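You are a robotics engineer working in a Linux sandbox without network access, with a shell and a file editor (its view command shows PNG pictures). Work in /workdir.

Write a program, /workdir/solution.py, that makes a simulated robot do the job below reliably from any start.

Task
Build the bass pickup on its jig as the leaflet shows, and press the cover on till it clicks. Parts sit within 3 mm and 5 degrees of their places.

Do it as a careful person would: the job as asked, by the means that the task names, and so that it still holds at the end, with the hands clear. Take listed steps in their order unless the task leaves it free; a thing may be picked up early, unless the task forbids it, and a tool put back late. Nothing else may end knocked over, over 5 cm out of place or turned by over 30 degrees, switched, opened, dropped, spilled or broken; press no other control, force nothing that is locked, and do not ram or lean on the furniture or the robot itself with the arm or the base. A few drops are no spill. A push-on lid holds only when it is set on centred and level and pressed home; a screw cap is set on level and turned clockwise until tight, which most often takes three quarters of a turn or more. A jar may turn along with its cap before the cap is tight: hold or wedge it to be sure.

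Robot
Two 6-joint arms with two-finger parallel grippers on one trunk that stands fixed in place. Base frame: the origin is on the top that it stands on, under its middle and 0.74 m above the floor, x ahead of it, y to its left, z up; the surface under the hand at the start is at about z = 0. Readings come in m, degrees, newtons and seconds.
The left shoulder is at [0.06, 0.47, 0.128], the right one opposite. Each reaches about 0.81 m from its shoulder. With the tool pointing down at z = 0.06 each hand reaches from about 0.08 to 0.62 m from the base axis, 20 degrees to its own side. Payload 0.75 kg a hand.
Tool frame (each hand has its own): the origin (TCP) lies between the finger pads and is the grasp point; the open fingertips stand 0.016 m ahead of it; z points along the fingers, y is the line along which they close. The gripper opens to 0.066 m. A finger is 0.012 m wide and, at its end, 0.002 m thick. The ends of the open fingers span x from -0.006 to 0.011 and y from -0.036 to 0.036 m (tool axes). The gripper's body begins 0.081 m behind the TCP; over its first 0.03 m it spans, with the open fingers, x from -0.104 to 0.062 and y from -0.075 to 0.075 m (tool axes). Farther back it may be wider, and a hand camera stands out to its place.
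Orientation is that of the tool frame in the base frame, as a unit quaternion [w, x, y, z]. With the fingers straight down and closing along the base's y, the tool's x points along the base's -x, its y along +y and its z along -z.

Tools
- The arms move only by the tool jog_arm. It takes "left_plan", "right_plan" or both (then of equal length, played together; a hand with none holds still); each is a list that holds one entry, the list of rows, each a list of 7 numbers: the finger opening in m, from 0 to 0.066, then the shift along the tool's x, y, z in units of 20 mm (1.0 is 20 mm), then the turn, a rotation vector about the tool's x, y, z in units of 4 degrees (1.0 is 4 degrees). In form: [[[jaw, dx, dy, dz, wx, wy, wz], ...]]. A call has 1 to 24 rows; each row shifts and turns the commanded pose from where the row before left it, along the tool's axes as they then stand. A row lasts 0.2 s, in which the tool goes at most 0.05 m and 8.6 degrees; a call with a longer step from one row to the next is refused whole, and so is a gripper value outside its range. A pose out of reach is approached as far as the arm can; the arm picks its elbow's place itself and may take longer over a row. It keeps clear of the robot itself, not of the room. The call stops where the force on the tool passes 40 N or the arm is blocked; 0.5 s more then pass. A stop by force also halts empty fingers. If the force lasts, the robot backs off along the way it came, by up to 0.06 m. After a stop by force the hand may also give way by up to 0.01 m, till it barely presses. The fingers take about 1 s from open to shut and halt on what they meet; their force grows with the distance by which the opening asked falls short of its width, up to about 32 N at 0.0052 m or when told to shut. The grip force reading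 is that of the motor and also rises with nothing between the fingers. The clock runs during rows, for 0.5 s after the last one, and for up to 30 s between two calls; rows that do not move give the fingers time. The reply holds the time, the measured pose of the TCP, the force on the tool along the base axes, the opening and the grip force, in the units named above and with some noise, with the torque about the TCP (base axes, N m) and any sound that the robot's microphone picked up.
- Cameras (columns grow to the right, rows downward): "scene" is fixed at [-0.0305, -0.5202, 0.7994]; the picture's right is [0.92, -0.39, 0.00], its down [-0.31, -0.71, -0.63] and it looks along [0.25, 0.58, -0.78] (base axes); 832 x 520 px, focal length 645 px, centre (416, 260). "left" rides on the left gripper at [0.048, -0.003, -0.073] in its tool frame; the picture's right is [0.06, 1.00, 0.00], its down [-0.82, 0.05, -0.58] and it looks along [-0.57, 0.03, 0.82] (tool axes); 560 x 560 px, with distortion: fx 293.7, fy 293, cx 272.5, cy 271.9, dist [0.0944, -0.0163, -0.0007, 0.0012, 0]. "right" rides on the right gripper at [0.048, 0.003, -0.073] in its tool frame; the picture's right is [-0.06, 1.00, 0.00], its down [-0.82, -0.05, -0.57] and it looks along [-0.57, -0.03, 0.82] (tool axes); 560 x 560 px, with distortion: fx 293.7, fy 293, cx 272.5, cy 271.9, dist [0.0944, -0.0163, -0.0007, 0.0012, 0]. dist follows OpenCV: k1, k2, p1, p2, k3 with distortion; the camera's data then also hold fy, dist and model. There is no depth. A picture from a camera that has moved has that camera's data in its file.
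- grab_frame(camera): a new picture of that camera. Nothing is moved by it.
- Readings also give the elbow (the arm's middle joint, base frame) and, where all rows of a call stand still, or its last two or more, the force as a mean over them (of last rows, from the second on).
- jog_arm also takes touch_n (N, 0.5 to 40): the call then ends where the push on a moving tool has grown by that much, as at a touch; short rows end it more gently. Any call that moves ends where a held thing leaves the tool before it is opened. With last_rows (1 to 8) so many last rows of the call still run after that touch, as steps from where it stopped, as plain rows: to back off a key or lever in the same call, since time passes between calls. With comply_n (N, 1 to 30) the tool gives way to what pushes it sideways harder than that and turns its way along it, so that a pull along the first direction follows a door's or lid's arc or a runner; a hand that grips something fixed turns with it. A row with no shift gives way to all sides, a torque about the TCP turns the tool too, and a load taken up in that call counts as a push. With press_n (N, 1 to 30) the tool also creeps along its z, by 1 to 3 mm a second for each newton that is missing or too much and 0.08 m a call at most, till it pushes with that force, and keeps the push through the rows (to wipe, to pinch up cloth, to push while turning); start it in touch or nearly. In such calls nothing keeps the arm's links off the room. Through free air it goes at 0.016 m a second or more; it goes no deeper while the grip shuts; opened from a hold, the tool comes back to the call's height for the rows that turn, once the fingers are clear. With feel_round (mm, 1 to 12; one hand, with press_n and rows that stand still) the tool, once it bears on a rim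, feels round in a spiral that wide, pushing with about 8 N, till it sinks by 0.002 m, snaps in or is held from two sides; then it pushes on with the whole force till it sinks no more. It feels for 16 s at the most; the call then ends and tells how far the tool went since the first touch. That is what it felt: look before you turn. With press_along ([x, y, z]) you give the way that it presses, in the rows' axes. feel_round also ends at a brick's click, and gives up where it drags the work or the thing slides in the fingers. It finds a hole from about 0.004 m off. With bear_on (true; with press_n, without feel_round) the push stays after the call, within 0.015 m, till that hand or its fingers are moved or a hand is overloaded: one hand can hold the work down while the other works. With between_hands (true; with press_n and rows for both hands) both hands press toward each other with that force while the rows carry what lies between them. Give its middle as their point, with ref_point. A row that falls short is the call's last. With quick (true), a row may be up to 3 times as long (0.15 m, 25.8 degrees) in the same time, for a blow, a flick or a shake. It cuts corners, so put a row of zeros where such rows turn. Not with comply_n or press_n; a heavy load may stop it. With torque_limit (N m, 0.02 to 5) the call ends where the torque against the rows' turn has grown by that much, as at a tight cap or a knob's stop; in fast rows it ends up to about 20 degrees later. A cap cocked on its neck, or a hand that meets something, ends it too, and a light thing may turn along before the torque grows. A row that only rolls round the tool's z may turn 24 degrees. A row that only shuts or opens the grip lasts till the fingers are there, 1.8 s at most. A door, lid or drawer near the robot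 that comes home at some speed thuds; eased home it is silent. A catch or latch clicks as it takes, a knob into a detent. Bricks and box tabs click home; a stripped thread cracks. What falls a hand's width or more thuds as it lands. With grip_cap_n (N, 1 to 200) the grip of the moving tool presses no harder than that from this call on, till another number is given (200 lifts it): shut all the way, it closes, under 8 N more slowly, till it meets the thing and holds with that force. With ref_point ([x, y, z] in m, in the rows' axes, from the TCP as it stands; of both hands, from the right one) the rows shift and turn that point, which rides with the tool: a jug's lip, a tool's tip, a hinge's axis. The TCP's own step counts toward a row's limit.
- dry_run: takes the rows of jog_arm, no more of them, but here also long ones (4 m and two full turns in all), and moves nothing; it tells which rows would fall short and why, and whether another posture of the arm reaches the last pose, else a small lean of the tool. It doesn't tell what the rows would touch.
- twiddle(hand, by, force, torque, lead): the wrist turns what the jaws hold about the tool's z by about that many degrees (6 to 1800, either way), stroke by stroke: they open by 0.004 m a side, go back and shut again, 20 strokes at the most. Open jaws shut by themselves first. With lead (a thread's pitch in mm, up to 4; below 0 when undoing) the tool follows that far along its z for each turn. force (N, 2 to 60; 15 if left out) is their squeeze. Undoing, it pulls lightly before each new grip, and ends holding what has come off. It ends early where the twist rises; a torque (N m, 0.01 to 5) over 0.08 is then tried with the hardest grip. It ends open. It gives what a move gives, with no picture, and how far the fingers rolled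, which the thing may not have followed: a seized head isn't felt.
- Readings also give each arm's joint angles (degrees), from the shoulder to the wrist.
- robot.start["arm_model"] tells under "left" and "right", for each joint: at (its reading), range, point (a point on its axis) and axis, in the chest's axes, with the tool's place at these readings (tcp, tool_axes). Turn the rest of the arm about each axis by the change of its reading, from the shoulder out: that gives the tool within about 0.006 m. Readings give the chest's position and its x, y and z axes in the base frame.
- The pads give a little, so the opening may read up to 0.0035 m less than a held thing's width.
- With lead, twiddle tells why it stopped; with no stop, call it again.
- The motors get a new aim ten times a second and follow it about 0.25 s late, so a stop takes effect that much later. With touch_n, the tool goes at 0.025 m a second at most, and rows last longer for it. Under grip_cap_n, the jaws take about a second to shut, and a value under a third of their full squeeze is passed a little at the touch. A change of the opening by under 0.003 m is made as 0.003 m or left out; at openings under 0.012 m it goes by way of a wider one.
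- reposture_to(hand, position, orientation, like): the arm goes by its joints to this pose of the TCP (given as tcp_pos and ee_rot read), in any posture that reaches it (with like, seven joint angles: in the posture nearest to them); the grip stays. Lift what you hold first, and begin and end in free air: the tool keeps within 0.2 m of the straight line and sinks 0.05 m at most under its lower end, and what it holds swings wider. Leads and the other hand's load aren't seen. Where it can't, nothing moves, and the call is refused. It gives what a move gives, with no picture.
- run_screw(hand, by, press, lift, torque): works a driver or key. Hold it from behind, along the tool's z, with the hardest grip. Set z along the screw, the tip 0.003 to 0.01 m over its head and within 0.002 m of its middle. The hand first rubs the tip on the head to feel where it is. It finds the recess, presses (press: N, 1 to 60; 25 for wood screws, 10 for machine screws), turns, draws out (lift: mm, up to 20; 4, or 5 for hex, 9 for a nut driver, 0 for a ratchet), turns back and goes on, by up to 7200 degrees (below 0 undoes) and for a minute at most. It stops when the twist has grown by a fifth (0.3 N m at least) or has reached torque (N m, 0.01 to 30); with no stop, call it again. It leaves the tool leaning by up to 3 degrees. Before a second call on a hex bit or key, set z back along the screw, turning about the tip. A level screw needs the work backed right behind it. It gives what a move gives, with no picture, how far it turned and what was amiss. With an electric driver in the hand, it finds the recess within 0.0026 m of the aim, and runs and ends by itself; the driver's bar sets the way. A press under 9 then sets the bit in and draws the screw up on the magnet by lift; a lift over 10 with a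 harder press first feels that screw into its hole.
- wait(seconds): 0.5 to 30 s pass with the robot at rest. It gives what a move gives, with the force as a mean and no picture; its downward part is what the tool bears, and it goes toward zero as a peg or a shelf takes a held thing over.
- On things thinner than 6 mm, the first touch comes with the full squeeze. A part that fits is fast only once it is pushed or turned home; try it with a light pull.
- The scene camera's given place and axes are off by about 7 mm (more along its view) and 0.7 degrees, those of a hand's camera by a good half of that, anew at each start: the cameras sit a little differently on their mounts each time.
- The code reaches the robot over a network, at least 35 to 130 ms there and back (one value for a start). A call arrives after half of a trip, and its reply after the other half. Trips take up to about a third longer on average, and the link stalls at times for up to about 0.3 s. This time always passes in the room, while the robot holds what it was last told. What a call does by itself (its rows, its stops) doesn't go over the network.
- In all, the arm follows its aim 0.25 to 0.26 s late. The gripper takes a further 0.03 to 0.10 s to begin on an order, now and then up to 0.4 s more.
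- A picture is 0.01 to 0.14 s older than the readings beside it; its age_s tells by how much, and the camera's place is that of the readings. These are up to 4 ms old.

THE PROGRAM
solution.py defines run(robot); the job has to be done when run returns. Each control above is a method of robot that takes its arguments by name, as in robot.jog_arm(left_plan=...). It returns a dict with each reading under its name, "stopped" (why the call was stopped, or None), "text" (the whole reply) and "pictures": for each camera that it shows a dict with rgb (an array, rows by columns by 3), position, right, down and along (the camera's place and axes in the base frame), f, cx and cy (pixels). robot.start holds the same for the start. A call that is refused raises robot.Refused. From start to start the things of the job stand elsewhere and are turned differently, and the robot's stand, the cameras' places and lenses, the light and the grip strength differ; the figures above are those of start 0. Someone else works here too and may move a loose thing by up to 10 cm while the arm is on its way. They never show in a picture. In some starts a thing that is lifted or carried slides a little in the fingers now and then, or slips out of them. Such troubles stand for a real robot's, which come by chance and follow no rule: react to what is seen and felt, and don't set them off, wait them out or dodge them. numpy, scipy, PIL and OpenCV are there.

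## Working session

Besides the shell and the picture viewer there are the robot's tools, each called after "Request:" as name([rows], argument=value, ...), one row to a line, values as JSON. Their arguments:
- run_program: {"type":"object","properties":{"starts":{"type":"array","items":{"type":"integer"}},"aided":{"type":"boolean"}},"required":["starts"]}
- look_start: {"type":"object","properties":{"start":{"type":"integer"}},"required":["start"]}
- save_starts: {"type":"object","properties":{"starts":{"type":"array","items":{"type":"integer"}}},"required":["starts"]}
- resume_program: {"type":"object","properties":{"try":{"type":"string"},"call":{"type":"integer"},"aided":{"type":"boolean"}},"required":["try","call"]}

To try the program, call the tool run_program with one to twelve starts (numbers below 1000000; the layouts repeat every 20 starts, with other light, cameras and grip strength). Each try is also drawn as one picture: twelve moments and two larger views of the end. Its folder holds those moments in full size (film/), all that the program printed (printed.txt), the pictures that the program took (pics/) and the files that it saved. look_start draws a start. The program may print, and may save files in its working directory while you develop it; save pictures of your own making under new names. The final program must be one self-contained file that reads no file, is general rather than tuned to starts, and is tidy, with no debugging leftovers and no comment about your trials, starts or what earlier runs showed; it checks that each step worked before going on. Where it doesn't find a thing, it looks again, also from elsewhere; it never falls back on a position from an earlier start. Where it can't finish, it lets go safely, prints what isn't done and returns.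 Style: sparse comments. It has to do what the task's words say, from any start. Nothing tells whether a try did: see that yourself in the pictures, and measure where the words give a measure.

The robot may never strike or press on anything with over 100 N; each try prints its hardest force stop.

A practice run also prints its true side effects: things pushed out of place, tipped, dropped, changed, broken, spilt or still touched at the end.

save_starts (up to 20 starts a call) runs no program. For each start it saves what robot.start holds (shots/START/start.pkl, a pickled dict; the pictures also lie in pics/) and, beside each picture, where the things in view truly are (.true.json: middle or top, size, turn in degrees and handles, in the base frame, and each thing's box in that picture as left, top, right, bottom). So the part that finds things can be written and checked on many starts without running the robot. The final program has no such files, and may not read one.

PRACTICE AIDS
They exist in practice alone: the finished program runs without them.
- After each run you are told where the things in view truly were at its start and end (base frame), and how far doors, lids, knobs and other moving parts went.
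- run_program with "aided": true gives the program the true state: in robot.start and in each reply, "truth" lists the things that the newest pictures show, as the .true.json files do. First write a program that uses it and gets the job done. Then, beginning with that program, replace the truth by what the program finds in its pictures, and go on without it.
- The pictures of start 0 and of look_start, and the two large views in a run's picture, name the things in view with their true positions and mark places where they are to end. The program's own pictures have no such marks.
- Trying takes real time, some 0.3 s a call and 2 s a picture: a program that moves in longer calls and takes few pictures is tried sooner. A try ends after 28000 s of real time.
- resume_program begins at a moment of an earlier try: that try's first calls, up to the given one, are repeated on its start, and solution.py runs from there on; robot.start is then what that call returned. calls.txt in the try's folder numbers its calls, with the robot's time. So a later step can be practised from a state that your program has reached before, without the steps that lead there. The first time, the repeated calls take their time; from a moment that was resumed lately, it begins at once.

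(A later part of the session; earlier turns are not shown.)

```bash
cd /workdir/dev; ls; wc -l s_*.py; cat mk
```

```text
a.png
an1.py
b.png
ba.pkl
ba.py
base0.py
base1.py
build.py
cmp.py
dbg.py
e1.py
e2.py
e3.py
e4.py
e5.py
e6.py
ed.py
g1.py
g10.py
g2.py
g3.py
g4.py
g5.py
g6.py
g7.py
g8.py
g9.py
good_028.py
good_030.py
kin0.py
lay.py
lg
m0.png
m1.png
m2.png
mk
mont.py
o1.txt
o2.txt
poses.pkl
rv.py
s_arm.py
s_cal.py
s_find.py
s_fit.py
s_geo.py
s_job.py
s_job_v1.txt
s_kin.py
s_plan.py
s_shapes.py
sheet.py
shp.py
src030
t1.py
t10.py
t11.py
t12.py
t13.py
t14.py
t15.py
t16.py
t17.py
t18.py
t19.py
t2.py
t20.py
t21.py
t3.py
t4.py
t5.py
t6.py
t7.py
t8.py
t9.py
trb
v_cal.py
v_fit.py
v_geo.py
v_kin.py
vis.py
x1.py
x2.py
x3.py
x4.py
x5.py
x6.py
x_base.py
  220 s_arm.py
   49 s_cal.py
  203 s_find.py
  197 s_fit.py
   76 s_geo.py
  646 s_job.py
   71 s_kin.py
  287 s_plan.py
  155 s_shapes.py
 1904 total
#!/bin/bash
cd /workdir/dev; python build.py $1 s_plan.py s_find.py s_job.py && python -m py_compile ../solution.py && wc -l ../solution.py
```

```bash
cd /workdir/dev; cat s_find.py
```

```text
from s_plan import *
# ---- finding things


def stripe_places(view):
    """Places where the middle of the jig's red stripe may be, the likeliest first."""
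    r, g, b = np.moveaxis(view.img, 2, 0)
    red = ((r - g > 0.3 * r) & (np.abs(g - b) < 0.2 * r) & (r > 50) & (view.free > 0)).astype(np.uint8)
    count, labels = cv2.connectedComponents(cv2.morphologyEx(red, cv2.MORPH_CLOSE, np.ones((7, 7), np.uint8)))
    places = []
    for k in range(1, count):
        uv = np.argwhere(labels == k)[:, ::-1]
        P = view.on_plane(uv, JIG_TOP)[:, :2].astype(np.float32)
        middle, sides, _ = cv2.minAreaRect(P)
        if len(uv) > 80 and min(sides) < 25 and 35 < np.ptp(P[:, 1]) < 200:
            hidden = max(140 - max(sides), 0) / 2
            places += [(-len(uv), middle[0], middle[1] + d) for d in ((-hidden, hidden) if hidden > 8 else (0,))]
    return [np.array(place[1:]) for place in sorted(places)[:5]]


def find_leaflet(views):
    guess = LEAFLET_PLACE
    fits = [fit(views, LEAFLET, guess, spread([15, 50, 0.5], [0.3, 1, 4]), 25, [(BOARD, pose())], nudge(guess, np.r_[0, y, 0, 0, 0, 0]))
            for y in (-80, -50, -20, 10, 40)]
    best = max(fits, key=lambda found: found.score)
    return best.T if best.score > 0.5 else nudge(guess, np.r_[-15, 0, 0, 0, 0, 0])


def unmasked(view, boxes, margin=1):
    """Where the picture is free of these boxes, each a pose with its low and high corner."""
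    hidden = np.zeros_like(view.free)
    for T, low, high in boxes:
        grid = np.stack(np.meshgrid(*np.linspace(low, high, 5).T), -1).reshape(-1, 3)
        C = apply(inv(view.T) @ T, grid)
        uv = np.clip(view.pixels(C[C[:, 2] > 10]), -5000, 5000).astype(np.int32)
        if len(uv) > 2:
            cv2.fillConvexPoly(hidden, cv2.convexHull(uv), 255)
    return view.free & ~cv2.dilate(hidden, np.ones((2 * margin + 1,) * 2, np.uint8))


class Chart:
    """The direction of edges at a given height, seen from above and averaged over views."""

    def __init__(self, views, masks, low, high, z, step):
        self.low, self.step = np.array(low, float), step
        X, Y = np.meshgrid(*(np.arange(a, b, step) for a, b in zip(low, high)), indexing="ij")
        self.P = np.dstack([X, Y, np.full_like(X, z, float)])
        self.field, self.weight = np.zeros(X.shape + (2,), np.float32), np.zeros(X.shape, np.float32)
        for view, mask in zip(views, masks):
            ray = (view.T[:3, 3] - self.P).astype(np.float32)
            far = np.linalg.norm(ray, axis=2)
            C = -ray @ view.T[:3, :3].astype(np.float32)
            uv = view.pixels(C).astype(np.float32)
            seen = (view.sample(mask, uv) > 250) & (C[..., 2] > 10)
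            weight = cv2.erode(seen.astype(np.float32), np.ones((3, 3))) * (ray[..., 2] / far) ** 4 / np.maximum(far / 220, 1) ** 2
            shrink = step * view.f / (view.T[2, 3] - z)
            img = view.sample(cv2.GaussianBlur(view.img, (0, 0), 0.4 * shrink), uv)
            gx, gy = (cv2.Sobel(img, -1, *d, scale=1 / 8) for d in ((0, 1), (1, 0)))
            xx, yy, xy = ((a * b).sum(2) for a, b in ((gx, gx), (gy, gy), (gx, gy)))
            level = (1.5 + 0.02 * img.mean(2)) ** 2
            self.field += np.dstack([xx - yy, 2 * xy]) * (weight / (xx + yy + level))[..., None]
            self.weight += weight
        self.field /= self.weight[..., None] + 0.08

    def scores(self, outline, yaw):
        """How well the edges (rows of x, y, their direction and weight) match at each place."""
        xy = outline[:, :2] @ rot("z", yaw)[:2, :2].T / self.step
        n = int(np.abs(xy).max()) + 2
        normal = 2 * (outline[:, 2] + np.radians(yaw + 90))
        total = 0
        for k, wave in enumerate((np.cos, np.sin)):
            kernel = np.zeros((2 * n + 1, 2 * n + 1), np.float32)
            np.add.at(kernel, tuple(np.round(xy + n).astype(int).T), wave(normal) * outline[:, 3])
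            total = total + cv2.filter2D(self.field[..., k], -1, kernel, borderType=cv2.BORDER_CONSTANT)
        return total / outline[outline[:, 3] > 0, 3].sum()

    def peaks(self, outline, yaws, allowed, least, apart):
        stack = np.array([self.scores(outline, yaw) for yaw in yaws])
        best = stack.max(0) * allowed
        top = (best > least) & (best >= cv2.dilate(best, np.ones((int(apart / self.step) | 1,) * 2)))
        return [(float(best[i, j]), self.P[i, j], yaws[stack[:, i, j].argmax()]) for i, j in np.argwhere(top)]


def outline_of(shape, above):
    D = shape.data[shape.data[:, 2] > above]
    return np.c_[D[:, :2], np.arctan2(D[:, 4], D[:, 3]), np.ones(len(D))]


def box_outline(hx, hy):
    """A long box, whose sides must not go on beyond its ends."""
    s = Shape(1.0)
    s.rect((0, 0, 0), hx, hy)
    beyond = [(x, i * (hy + d), np.pi / 2, -1) for x in (-hx, hx) for i in (-1, 1) for d in np.arange(3, 3 + hy / 2)]
    return np.vstack([outline_of(s, -1), beyond])


# Ways to lie: kind, turn, height of the middle and of the outline, the outline, the chart's step, the yaws, the least match
LIES = [("cover", np.eye(3), 9.6, 19.2, outline_of(COVER, 19), 2.0, np.arange(0, 180, 5), 0.25),
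        ("baseplate", np.eye(3), 3.45, 6.6, outline_of(PLATE, 1), 2.0, np.arange(0, 180, 4), 0.25),
        ("coil", np.eye(3), 6.15, 12.3, outline_of(COIL, 12), 1.5, np.arange(0, 180, 4), 0.25),
        ("coil", rot("y", 90), 10.9, 21.8, box_outline(6.1, 39), 1.5, np.arange(0, 180, 4), 0.3),
        ("magnet", np.eye(3), 2.4, 4.75, box_outline(5.5, 34), 1.5, np.arange(0, 180, 4), 0.35),
        ("pole", np.eye(3), 10.0, 19.6, outline_of(POLE, 19), 0.8, [0], 0.36),
        ("pole", rot("x", 90), 4.75, 7.5, box_outline(3.2, 10), 1.0, np.arange(0, 180, 12), 0.54)]
COUNTS = {"baseplate": 1, "magnet": 1, "coil": 2, "pole": 8, "cover": 1}
# The least share of a shape's edges that must be found in a picture
LEAST = {COIL: 0.62, COVER: 0.58, LYING_POLE: 0.4}
LEVELS = (0.0, BOARD_TOP, 20.55, JIG_TOP)
MARKS = [(pose((-37.4, 0, JIG_TOP)), (-5, -71, 0), (5, 71, 1))]
MARKS += [(T, (*-(half + r), -8), (*(half + r), 0)) for T, half, r in FITTINGS]


def blockers(parts, but=None):
    return [(BOARD, pose())] + [(part.shape, part.T) for part in parts if part is not but]


def best_views(views, point):
    def appeal(view):
        ray = view.T[:3, 3] - point
        return view.clear(view.project(point)) * ray[2] ** 2 / np.linalg.norm(ray) ** 3

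    return [view for view in sorted(views, key=appeal)[-3:] if appeal(view) > 0.25 * max(map(appeal, views))]


def measure(views, part, others, reach=6.0, doubt=4.0):
    """Fits a part's pose: resting level where it is thought to be, or else tipped."""
    def attempt(prior, start=None):
        return fit(views, part.shape, part.T, prior, reach, others, start)

    views = best_views(views, part.centre)
    level = np.abs(part.T[2, :3]).max() > 0.999
    best = attempt(spread([doubt, doubt, 0.25], [0.25, 0.25, 2 * doubt]) if level else spread([doubt, doubt, 1.5], [2, 2, 2 * doubt]))
    if part.kind != "pole" and best.score < 0.8:
        for tip in ((0, 0), (12, 0), (-12, 0), (0, 12), (0, -12)):
            R = turn(np.radians([*tip, 0]))
            found = attempt(spread(6, 9), pose(part.centre + R @ (part.T[:3, 3] - part.centre), R @ part.T[:3, :3]))
            best = found if found.score > best.score + (0.1 if level else 0.02) else best
    for view in views:  #DBG
        note_item(view, part.shape, best.T)  #DBG
    return best


def colour_fits(views, part):
    """Whether the part's top is lighter than a hole, as dark as the magnet, or as red as a coil's winding."""
    F, half = part.stance()
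    P = apply(F, [(0, y, 2 * half[2]) for y in np.linspace(-0.7, 0.7, 9) * half[1]])
    colours = [np.median(view.sample(view.img, view.project(P)[None])[0], 0) / np.median(view.img[view.free > 0]) for view in views]
    if not colours:
        return False
    r, g, b = np.median(colours, 0)
    part.colour = np.array([r, g, b])  #DBG
    if part.kind == "pole":
        return np.max(colours, 0)[2] > 0.62
    return max(r, g, b) < 0.95 if part.kind == "magnet" else part.kind != "coil" or part.upright or r > 1.45 * g


def overlap(a, b):
    F, half = b.stance()
    return (np.abs(apply(inv(F), a.centre) - UP * half[2]) < half + [3, 3, 4]).all()


def buried(part):
    """Whether the part would reach into the board, the jig or the rack."""
    F, half = part.stance()
    foot = apply(F, 0.6 * half * list(itertools.product((-1, 1), (-1, 1), (0,))))
    in_rack = part.shape is POLE and np.linalg.norm(RACK_HOLES - part.centre[:2], axis=1).min() < 3
    return not in_rack and (ground(foot) > foot[:, 2] + 4).any()


def detect(views, known, scenery, low, high, levels):
    """Parts that the views show besides the known ones."""
    found = []
    for kind, R, middle, top, outline, step, yaws, least in LIES:
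        if kind != "pole" and sum(part.score > 0.7 for part in known + found if part.kind == kind) >= COUNTS[kind]:
            continue
        doubtful = [part for part in found if part.kind == kind and part.score < 0.65]
        masks = [unmasked(view, scenery + MARKS + [part.box for part in known + found if part not in doubtful]) for view in views]
        peaks = []
        for level in levels:
            T, half, _ = next(surface for surface in SURFACES if surface[0][2, 3] == level)
            corners = np.maximum(low, T[:2, 3] - half - 50), np.minimum(high, T[:2, 3] + half + 50)
            if (corners[1] - corners[0]).min() < 20:
                continue
            chart = Chart(views, masks, *corners, level + top, step)
            allowed = (ground(chart.P) == level).astype(np.uint8)
            for hole in RACK_HOLES if level == BOARD_TOP and kind == "pole" else ():
                cv2.circle(allowed, np.round((hole - chart.low) / step).astype(int)[::-1].tolist(), 2, 1, -1)
            allowed = cv2.dilate(allowed, np.ones((5, 5), np.uint8))
            peaks += [(*peak, level) for peak in chart.peaks(outline, yaws, allowed, least, 9 if kind == "pole" else 25)]
        for _, at, yaw, level in sorted(peaks, key=lambda peak: -peak[0])[:24 if kind == "pole" else 6]:
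            part = Part(kind, pose(np.r_[at[:2], level + middle], rot("z", yaw) @ R) @ pose(-UP * Part.SIZES[kind][2]))
            sure = [other for other in known + found if other not in doubtful]
            if any(overlap(part, other) for other in sure):
                continue
            fitted = measure(views, part, blockers(sure))
            part.T, part.score = fitted.T, fitted.score
            part.match = _  #DBG
            rivals = [other for other in known + found if overlap(part, other) or other in doubtful and overlap(other, part)]
            beaten = all(other in doubtful and other.score < part.score for other in rivals)
            shown = part.score > max(LEAST.get(part.shape, 0), 0.5) and (kind == "pole" or fitted.count >= 40)
            if shown and beaten and not buried(part) and colour_fits(best_views(views, part.centre), part):
                found = [other for other in found if other not in rivals] + [part]
    return found
```

```bash
cd /workdir/dev; sed -n 1,330p s_job.py
```

```text
from s_find import *
# ---- the job

COVER_FOOT = 1.9
FLAT = np.array([1, 1, 0, 0, 0, 1])
SEATS = [("baseplate", 0, 0, 0), ("magnet", 0, 0, FLOOR)] + [("coil", x, 0, LEDGE) for x in ROWS[::-1]]
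SEATS += [("pole", x, y, FLOOR) for x in ROWS for y in HOLES] + [("cover", 0, 0, COVER_FOOT)]
SEATS = [Part(kind, pose((x, y, JIG_TOP + z))) for kind, x, y, z in SEATS]
SURVEY = {"left": [(20, 20, 0), (-60, 80, 25), (100, 110, -15), (-50, 230, 0), (90, 260, -15)],
          "right": [(20, -20, 0), (100, -110, 15), (-70, -110, -25), (-70, -220, 0), (100, -240, 15), (-60, -320, 0), (70, -340, -15)]}
OUTSKIRTS = [(205, 270, 0), (-150, 170, 0), (20, 360, 0), (170, 40, 0)]
SPOTS = [(x, y) for x in range(-65, 125, 20) for y in range(-240, 250, 20)]
RETRIES = [(0, 0, 0)] * 3 + [(0.8, 0, 0.4), (-0.8, 0, -0.4), (0, 0.8, 0.8), (0, -0.8, -0.8)]
SCENERY = [(pose(), (-55, -55, 0), (55, 55, 70))] + [(pose((60, y, 0)), (-170, -55, 0), (55, 55, 60)) for y in (-470, 470)]
SCENERY += [(pose((70, y, 0), rot("z", a)), (-95, -41, 0), (95, 41, 16)) for y in (-470, 470) for a in (0, 45, 90, 135)]


class Lost(Trouble):
    """A part is not where it was thought to be."""

    def __init__(self, part):
        super().__init__("the %s is not where it should be" % part.kind)
        self.part = part


def likeliest(part, T, like):
    """Of the poses in which the part looks as at T, the one turned least from another pose."""
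    return max(likenesses(part, T), key=lambda other: np.trace(other[:3, :3].T @ like[:3, :3]))


def misfit(part, seat):
    """How far a part is from a seat: aside and above in mm, and turned in degrees."""
    d, R = part.centre - seat.centre, likeliest(part, part.T, seat.T)[:3, :3]
    return np.hypot(*d[:2]), d[2], max(angle(R[:, k], np.eye(3)[k]) for k in ((2,) if part.kind == "pole" else (1, 2)))


def sits(part, seat):
    aside, above, turned = misfit(part, seat)
    above = max(above - 3, min(above, 0)) if part.kind == "cover" else above
    return part.kind == seat.kind and aside < 2.2 and abs(above) < 1.5 and turned < (6 if part.kind == "pole" else 3)


class Job:
    def __init__(self, robot):
        self.robot, self.arms = robot, [Arm(robot, side) for side in ("left", "right")]
        self.parts, self.leaflet, self.trunk, self.shunned = [], LEAFLET_PLACE, None, []
        self.held = self.hold = self.grasped = self.home = None
        self.troubles, self.presses, self.begun, self.clicked = 0, 0, False, False

    @property
    def busy(self):
        return min(self.arms, key=lambda arm: arm.parked)

    def occupant(self, seat):
        return next((part for part in self.parts if part.kind == seat.kind and sits(part, seat)), None)

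    def loose(self):
        return [part for part in self.parts if not any(sits(part, seat) for seat in SEATS if seat.kind == part.kind)]

    def room(self, but=None):
        return Room([part for part in self.parts if part not in (but, self.held)], self.leaflet, self.trunk)

    # ---- planning

    def seat_goals(self, part, seat):
        """The ways to set a part on a seat; a little tipped will do where the arm can't manage it level."""
        tips = (0,) if part.kind == "pole" else (0, -2.5, 2.5)
        return [(14.0 * bool(tip), T @ pose(R=rot("y", tip)), ENTRY[part.kind][1]) for T in likenesses(part, seat.T) for tip in tips]

    def spot_goals(self, part, lie, arms, cost=0.0, choosy=True):
        """Free places on the board, easy for one of these arms, where a part may be put down in the attitude lie."""
        room, places = self.room(part), []
        depths = (-5, -3, -1, 1, 2) if part.kind == "coil" and abs(lie[2, 2]) < 0.7 else (-1, 1)
        corners = apply(pose(R=lie), part.half * list(itertools.product((-1, -0.5, 0, 0.5, 1), np.linspace(-1, 1, 9), depths)))
        relaid = choosy and part.kind == "pole" and abs(lie[2, 2]) < 0.7
        for spot in sorted(SPOTS, key=lambda spot: np.linalg.norm(spot - part.centre[:2]) + 0.5 * np.hypot(*spot)):
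            at = np.r_[spot, BOARD_TOP - corners[:, 2].min()]
            if any(np.linalg.norm(at - other) < 35 for other in [T[:3, 3] for _, T in places] + [part.centre]):
                continue
            if room.beside(np.r_[spot, BOARD_TOP + 1][None], 0) < 24 or min(awkward(arm, hand_at(at, outward(arm, at))) for arm in arms) > 0.6:
                continue
            for yaw in range(0, 360, 30):
                P, T = apply(pose(at, rot("z", yaw)), corners), pose(at, rot("z", yaw) @ lie)
                if (ground(P) == BOARD_TOP).all() and room.beside(P * [1, 1, 0] + UP * (BOARD_TOP + 1), 0) > 12:
                    extra = erecting(self.arms, room, T) if relaid else 0.0
                    places += [(cost + extra, T)] if extra < 2.5 else []
            if len(places) > 40:
                break
        if part.kind != "pole" or not choosy:
            return [(cost, T @ pose(-UP * part.half[2]), 0.5) for cost, T in places]
        # A pole that is let go leaning by less than 20 degrees rocks upright
        leans = (0,) if relaid or part.upright and part is not self.held else (0, -9, 9, -15, 15)
        return [(cost + (lean / 11) ** 2, T @ pose(UP * abs(lean) / 20, rot("x", flip + lean)) @ pose(-UP * part.half[2]), 0.5)
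                for cost, T in places for flip in (0, 180) for lean in leans]

    def cheapest(self, parts, goals_of, limit):
        best = None
        for part in parts:
            goals = goals_of(part)
            plan = plan_move(self.arms, self.room(part), part, goals, self.shunned, best[1].cost - 1.0 if best else limit) if goals else None
            best = (part, plan, goals) if plan else best
        return best

    def choose(self, seat):
        """The next move toward filling a seat, if there is one: the part, the plan, and the goals that it serves."""
        loose = sorted(self.loose(), key=lambda part: np.linalg.norm(part.centre - [40, self.busy.chain.shoulder[1] / 4, 0]))
        wanted = [part for part in loose if part.kind == seat.kind]
        standing, lying = [part for part in wanted if part.upright], [part for part in wanted if not part.upright]

        def seated(part):
            return self.seat_goals(part, seat)

        direct = self.cheapest(standing, seated, 14)
        if direct and direct[1].cost < 4:
            return direct
        model = Part(seat.kind, seat.T)
        costs = [seating(arm, self.room(), model, self.seat_goals(model, seat)) for arm in self.arms]
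        arms = [arm for arm, cost in zip(self.arms, costs) if cost < min(costs) + 1]

        def moved(part):
            return self.spot_goals(part, part.lie, arms)

        def erected(part):
            return self.spot_goals(part, np.eye(3), arms) if part.kind == "pole" else []

        def unmoved(parts):
            return [part for part in parts if not part.staged]

        return (self.cheapest(unmoved(standing), moved, direct[1].cost - 1 - min(costs) if direct else 14) or direct
                or self.cheapest(lying, erected, 6.5) or self.cheapest(unmoved(lying), moved, 10) or self.cheapest(lying, erected, 12)
                or self.cheapest(lying, moved, 14) or self.cheapest(standing, seated, 40) or self.cheapest(wanted, moved, 30))

    # ---- getting about and looking

    def go(self, arm, T, jaw=None):
        """Takes a hand to a pose, over everything that stands about."""
        for other in self.arms:
            if other is not arm and not other.parked:
                self.park(other)
        room, start, path = self.room(), arm.pose, []
        hanging = [(3.8, y * arm.jaw / 2, 16) for y in (-1, 1)]
        if self.held:
            hanging += list(apply(self.hold, self.held.half * list(itertools.product((-1, 1), (-1.3, 1.3), (0, 2)))))
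        if np.linalg.norm(gap(T, start) * [1, 1, 0, 60, 60, 60]) > 8 or not arm.synced:
            ends = [raised(P, max(0, room.top + 14 - apply(P, hanging)[:, 2].min())) for P in (start, T)]
            if not arm.synced:
                arm.move(ends[0], mm=12, free=False)
                arm.sync()
            for back, up in ((0, 0), (0, 35), (-35, 35), (0, 90), (-70, 70)):
                path = [nudge(P, np.r_[back, 0, up, 0, 0, 0]) for P in ends]
                if self.passable(arm, room, ends[0], *path, ends[1]):
                    break
            path = [P for P, Q in zip([ends[0], *path, ends[1]], [start, ends[0], path[0], path[1]]) if np.linalg.norm(gap(P, Q)) > 2e-3]
            path = path[:-1] if path and np.allclose(path[-1], T) else path
        arm.parked = False
        arm.move(*path, T, mm=25 if self.held else 35)
        if jaw is not None and jaw != arm.jaw:
            arm.grip(jaw)

    def passable(self, arm, room, *poses):
        corners = [arm.joints_for(T) for T in poses]
        return all(q is not None for q in corners) and all(
            room.clearance(arm.cal.model(q)[0], arm.jaw) > 3 for a, b in zip(corners, corners[1:]) if (a != b).any() for q in arm.route(a, b)[:-1])

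    def parking(self, arm):
        at = arm.chain.shoulder * [1, 0.9, 0] + [260, 0, 230] + arm.cal.x[:3]
        return hand_at(at, outward(arm, at))

    def park(self, arm):
        self.go(arm, self.parking(arm))
        arm.parked = True

    def look(self, arm, tries=1):
        if self.held:
            self.held.T = arm.pose @ self.hold
        return arm.look(blockers(self.parts)[1:], tries)

    def find_jig(self, arm):
        """Finds the board by the jig's red stripe, and returns views of the arm's side of it."""
        side = np.sign(arm.chain.shoulder[1])
        for x, y, heading in ((205, 10, 90), (200, 70, 90), (260, 40, 110), (200, -40, 80), (260, 140, 50)):
            arm.cal, arm.offset, arm.parked = Calibration(arm.chain, np.zeros(3)), np.zeros(6), False
            arm.move(hand_at((x, y * side, 200), -heading * side))
            view, best = arm.picture(), (0.65, None, None)
            arm.find_fingers(view)
            arm.mask_fingers(view)
            view.T = arm.pose @ arm.mount
            for middle in stripe_places(view):
                arm.cal = Calibration(arm.chain, np.r_[-middle - [37.4, 0], 0])
                score = arm.locate(view, shape=STRIPE) and arm.locate(view, tries=16)
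                best = max(best, (score, arm.cal, arm.offset), key=lambda option: option[0])
                if score > 0.8:
                    break
            if best[1]:
                _, arm.cal, arm.offset = best
                self.trunk = arm.cal.x[:2].copy()
                views = self.survey(arm, SURVEY[arm.side][:2])
                if all(view.located > 0.6 for view in views):
                    return views + self.survey(arm, SURVEY[arm.side][2:])
        raise Trouble("the jig was not found")

    def survey(self, arm, targets, distance=150):
        views = []
        for x, y, twist in targets:
            T = viewpoint(arm, self.room(), (x, y, BOARD_TOP), distance, twist)[1]
            if T is not None:
                self.go(arm, T, 66)
                views.append(self.look(arm, 4))
        return views

    def take_stock(self, views, levels, low=(-230, -420), high=(300, 350)):
        """Adds the parts that these views show to the list."""
        for kind, place in RESTS.items():
            if all(part.kind != kind for part in self.parts):
                part = Part(kind, pose(place))
                if self.confirm(views, part, 10.0):
                    self.parts.append(part)
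        for seat in self.undone() if len(levels) > 2 else ():
            part, over = Part(seat.kind, seat.T), best_views(views, seat.centre)
            missing = sum(other.kind == seat.kind for other in self.parts) < COUNTS[seat.kind]
            if missing and len(over) > 1 and self.inspect(over, part, seat) and part.score > 0.62:
                self.parts.append(part)
        trunk = pose(np.r_[self.trunk, 0])
        scenery = [(self.leaflet, *LEAFLET.boxes[0])] + [(trunk @ T, *box) for T, *box in SCENERY]
        for part in sorted(detect(views, self.parts, scenery, low, high, levels), key=lambda part: -part.score):
            if part.score > 0.6 or sum(other.kind == part.kind for other in self.parts) < COUNTS[part.kind]:
                # What has tipped off the board's edge has its top facing away from the board
                part.lay(part.flipped if not part.upright and part.T[:2, 2] @ (part.centre[:2] - [25, 0]) < 0 else part.T)
                self.parts = [other for other in self.parts if other.kind != "pole" or not overlap(other, part)] + [part]
        log("STOCK", [(p.kind, np.round(p.centre).astype(int).tolist(), "" if p.upright else "lying", round(float(p.score), 2)) for p in self.loose()])  #DBG

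    def confirm(self, views, part, reach=6.0):
        """Measures a part where it is thought to be, and tells whether it is there."""
        found = measure(views, part, blockers(self.parts, part), reach)
        seen = Part(part.kind, found.T)
        log("  see", part.kind, found.score, found.count, gap(found.T, part.T) * DEG)  #DBG
        if found.score < LEAST.get(part.shape, 0.5) or found.score < 0.65 and not colour_fits(best_views(views, seen.centre), seen):
            return False
        part.lay(found.T)
        part.score = found.score
        return True

    def search(self, round_about=None):
        """Looks for missing parts near a point, or everywhere from new places."""
        shift = np.random.default_rng(len(self.shunned) + self.troubles).uniform(-30, 30, 3)
        if round_about is None:
            views = []
            for arm in sorted(self.arms, key=lambda arm: arm.parked):
                outskirts = np.array(OUTSKIRTS) * [1, np.sign(arm.chain.shoulder[1]), 1]
                views += self.survey(arm, np.vstack([SURVEY[arm.side], outskirts]) + shift)
            self.parts = [part for part in self.parts if part not in self.loose() or self.confirm(views, part)]
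            self.take_stock(views, LEVELS, (-280, -480), (340, 450))
        else:
            x, y = round_about[:2]
            arm = min(self.arms, key=lambda arm: arm.parked + viewpoint(arm, self.room(), (x, y, BOARD_TOP), 150)[0])
            views = self.survey(arm, [(x + dx, y + dy, shift[2]) for dx, dy in ((0, 0), (50, 50), (-50, 50), (-50, -50), (50, -50))])
            self.take_stock(views, LEVELS, (x - 140, y - 140), (x + 140, y + 140))

    # ---- handling a part

    def take(self, part, plan, goals):
        """Grips and lifts a part, unless a closer look shows that the plan no longer suits it."""
        arm, planned = plan.arm, part.T
        over = max(T[2, 3] for T, _, _ in part.blocks()) + 5 - apply(part.T @ inv(plan.hold), TIP)[2]
        for height in (HOVER, min(over, 20)):
            self.go(arm, raised(part.T @ inv(plan.hold), height), 66 if height == HOVER else None)
            if not self.confirm([self.look(arm)], part, 12.0 if height == HOVER else 8.0):
                raise Lost(part)
            if np.linalg.norm(gap(part.T, planned) * [1, 1, 1, 45, 45, 45]) > (10 if part.shape is LYING_POLE else 4):
                return False
            if height == HOVER:
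                arm.grip(plan.opening)
        for attempt in range(4):
            tool, home = part.T @ inv(plan.hold), part.T
            arm.move(tool, mm=6)
            arm.settle(tool, 1.4, 0.9, 5)
            arm.grip(0)
            miss = apply(inv(arm.pose), apply(tool, TIP)) - TIP
            tilt = rotvec(arm.pose[:3, :3].T @ tool[:3, :3])[1]
            log("  grip", part.kind, arm.width, miss)  #DBG
            if not -3.8 < arm.width - 2 * part.stance()[1][0] < 2.5:
                raise Lost(part)
            self.held, self.grasped, self.home = part, None, home
            self.hold = pose(TIP + miss * [1, 0, 1], turn([0, tilt, 0])) @ pose(-TIP) @ plan.hold
            self.watch(arm)
            depth = max(T[2, 3] for T, _, _ in part.blocks()) - apply(arm.pose, TIP)[2]
            if (depth > 2 or part.kind == "baseplate") and self.way_down(arm, goals)[0] is not None:
                arm.move(raised(tool, 8), mm=6, rest=0, free=False)
                return True
            arm.grip(plan.opening)
            self.held = None
            part.lay(nudge(home, gap(part.T, home) * FLAT))
        raise Trouble("the %s could not be gripped well" % part.kind)

    def holding(self, arm):
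        return self.held is not None and arm.width > 2 * self.held.stance()[1][0] - 4.5

    def watch(self, arm):
        """Looks at the held part and measures how it sits in the fingers, where it may slide down or swing."""
        part, view = self.held, self.look(arm)
        if not self.holding(arm):
            raise Trouble("the %s slipped out" % part.kind)
        bare, shape, tool, others = copy.copy(view), part.shape, arm.pose, blockers(self.parts, part)[1:]
        if part.kind == "pole":
            bare.free, shape = view.whole, WHOLE_POLE
        fresh, pads = self.grasped is None, apply(tool, TIP - 3 * UP)
        before = tool @ (self.hold if fresh else self.grasped)

        def attempt(slide, swing):
            T = raised(pose(pads) @ pose(R=turn(tool[:3, 1] * np.radians(swing))) @ pose(-pads) @ before, -slide)
            loose = np.array([np.r_[UP * (0.2 if fresh else 2), 0, 0, 0], np.r_[cross(tool[:3, 1], T[:3, 3] - pads), tool[:3, 1]] * 0.04])
            cov = np.linalg.inv(turned(spread([1 if fresh else 0.2, 0.4, 0.2], [1.5, 0.5, 1]), tool[:3, :3]))
            return fit(bare, shape, T, np.linalg.inv(cov + loose.T @ loose), 6, others)

        best = first = attempt(0, 0)
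        for swings, good, margin in (((0,), 0.85, 0.05), ((-9, 9, -20, 20), 0.58 if part.kind == "pole" else 0.72, 0.1)):
            if best.score < good and not fresh:
                found = max((attempt(slide, swing) for slide in (0, 3, 6, 9, -3, -6) for swing in swings), key=lambda found: found.score)
                best = found if found.score > best.score + margin else best
        log("  held", part.kind, first.score, best.score, best.count, gap(inv(tool) @ best.T, inv(tool) @ before) * DEG)  #DBG
        note_item(view, shape, best.T)  #DBG
        if best.score > 0.45:
            self.hold, part.T = inv(tool) @ best.T, best.T
        if fresh or best is not first:
            self.grasped = self.hold
        return view

    def seat_shift(self, view, seat):
        """How the part that bears a seat stands off its own place."""
        bearers = [other for other in SEATS[:SEATS.index(seat)] if other.kind == "baseplate" or other.kind == "coil" and seat.kind == "pole"]
```

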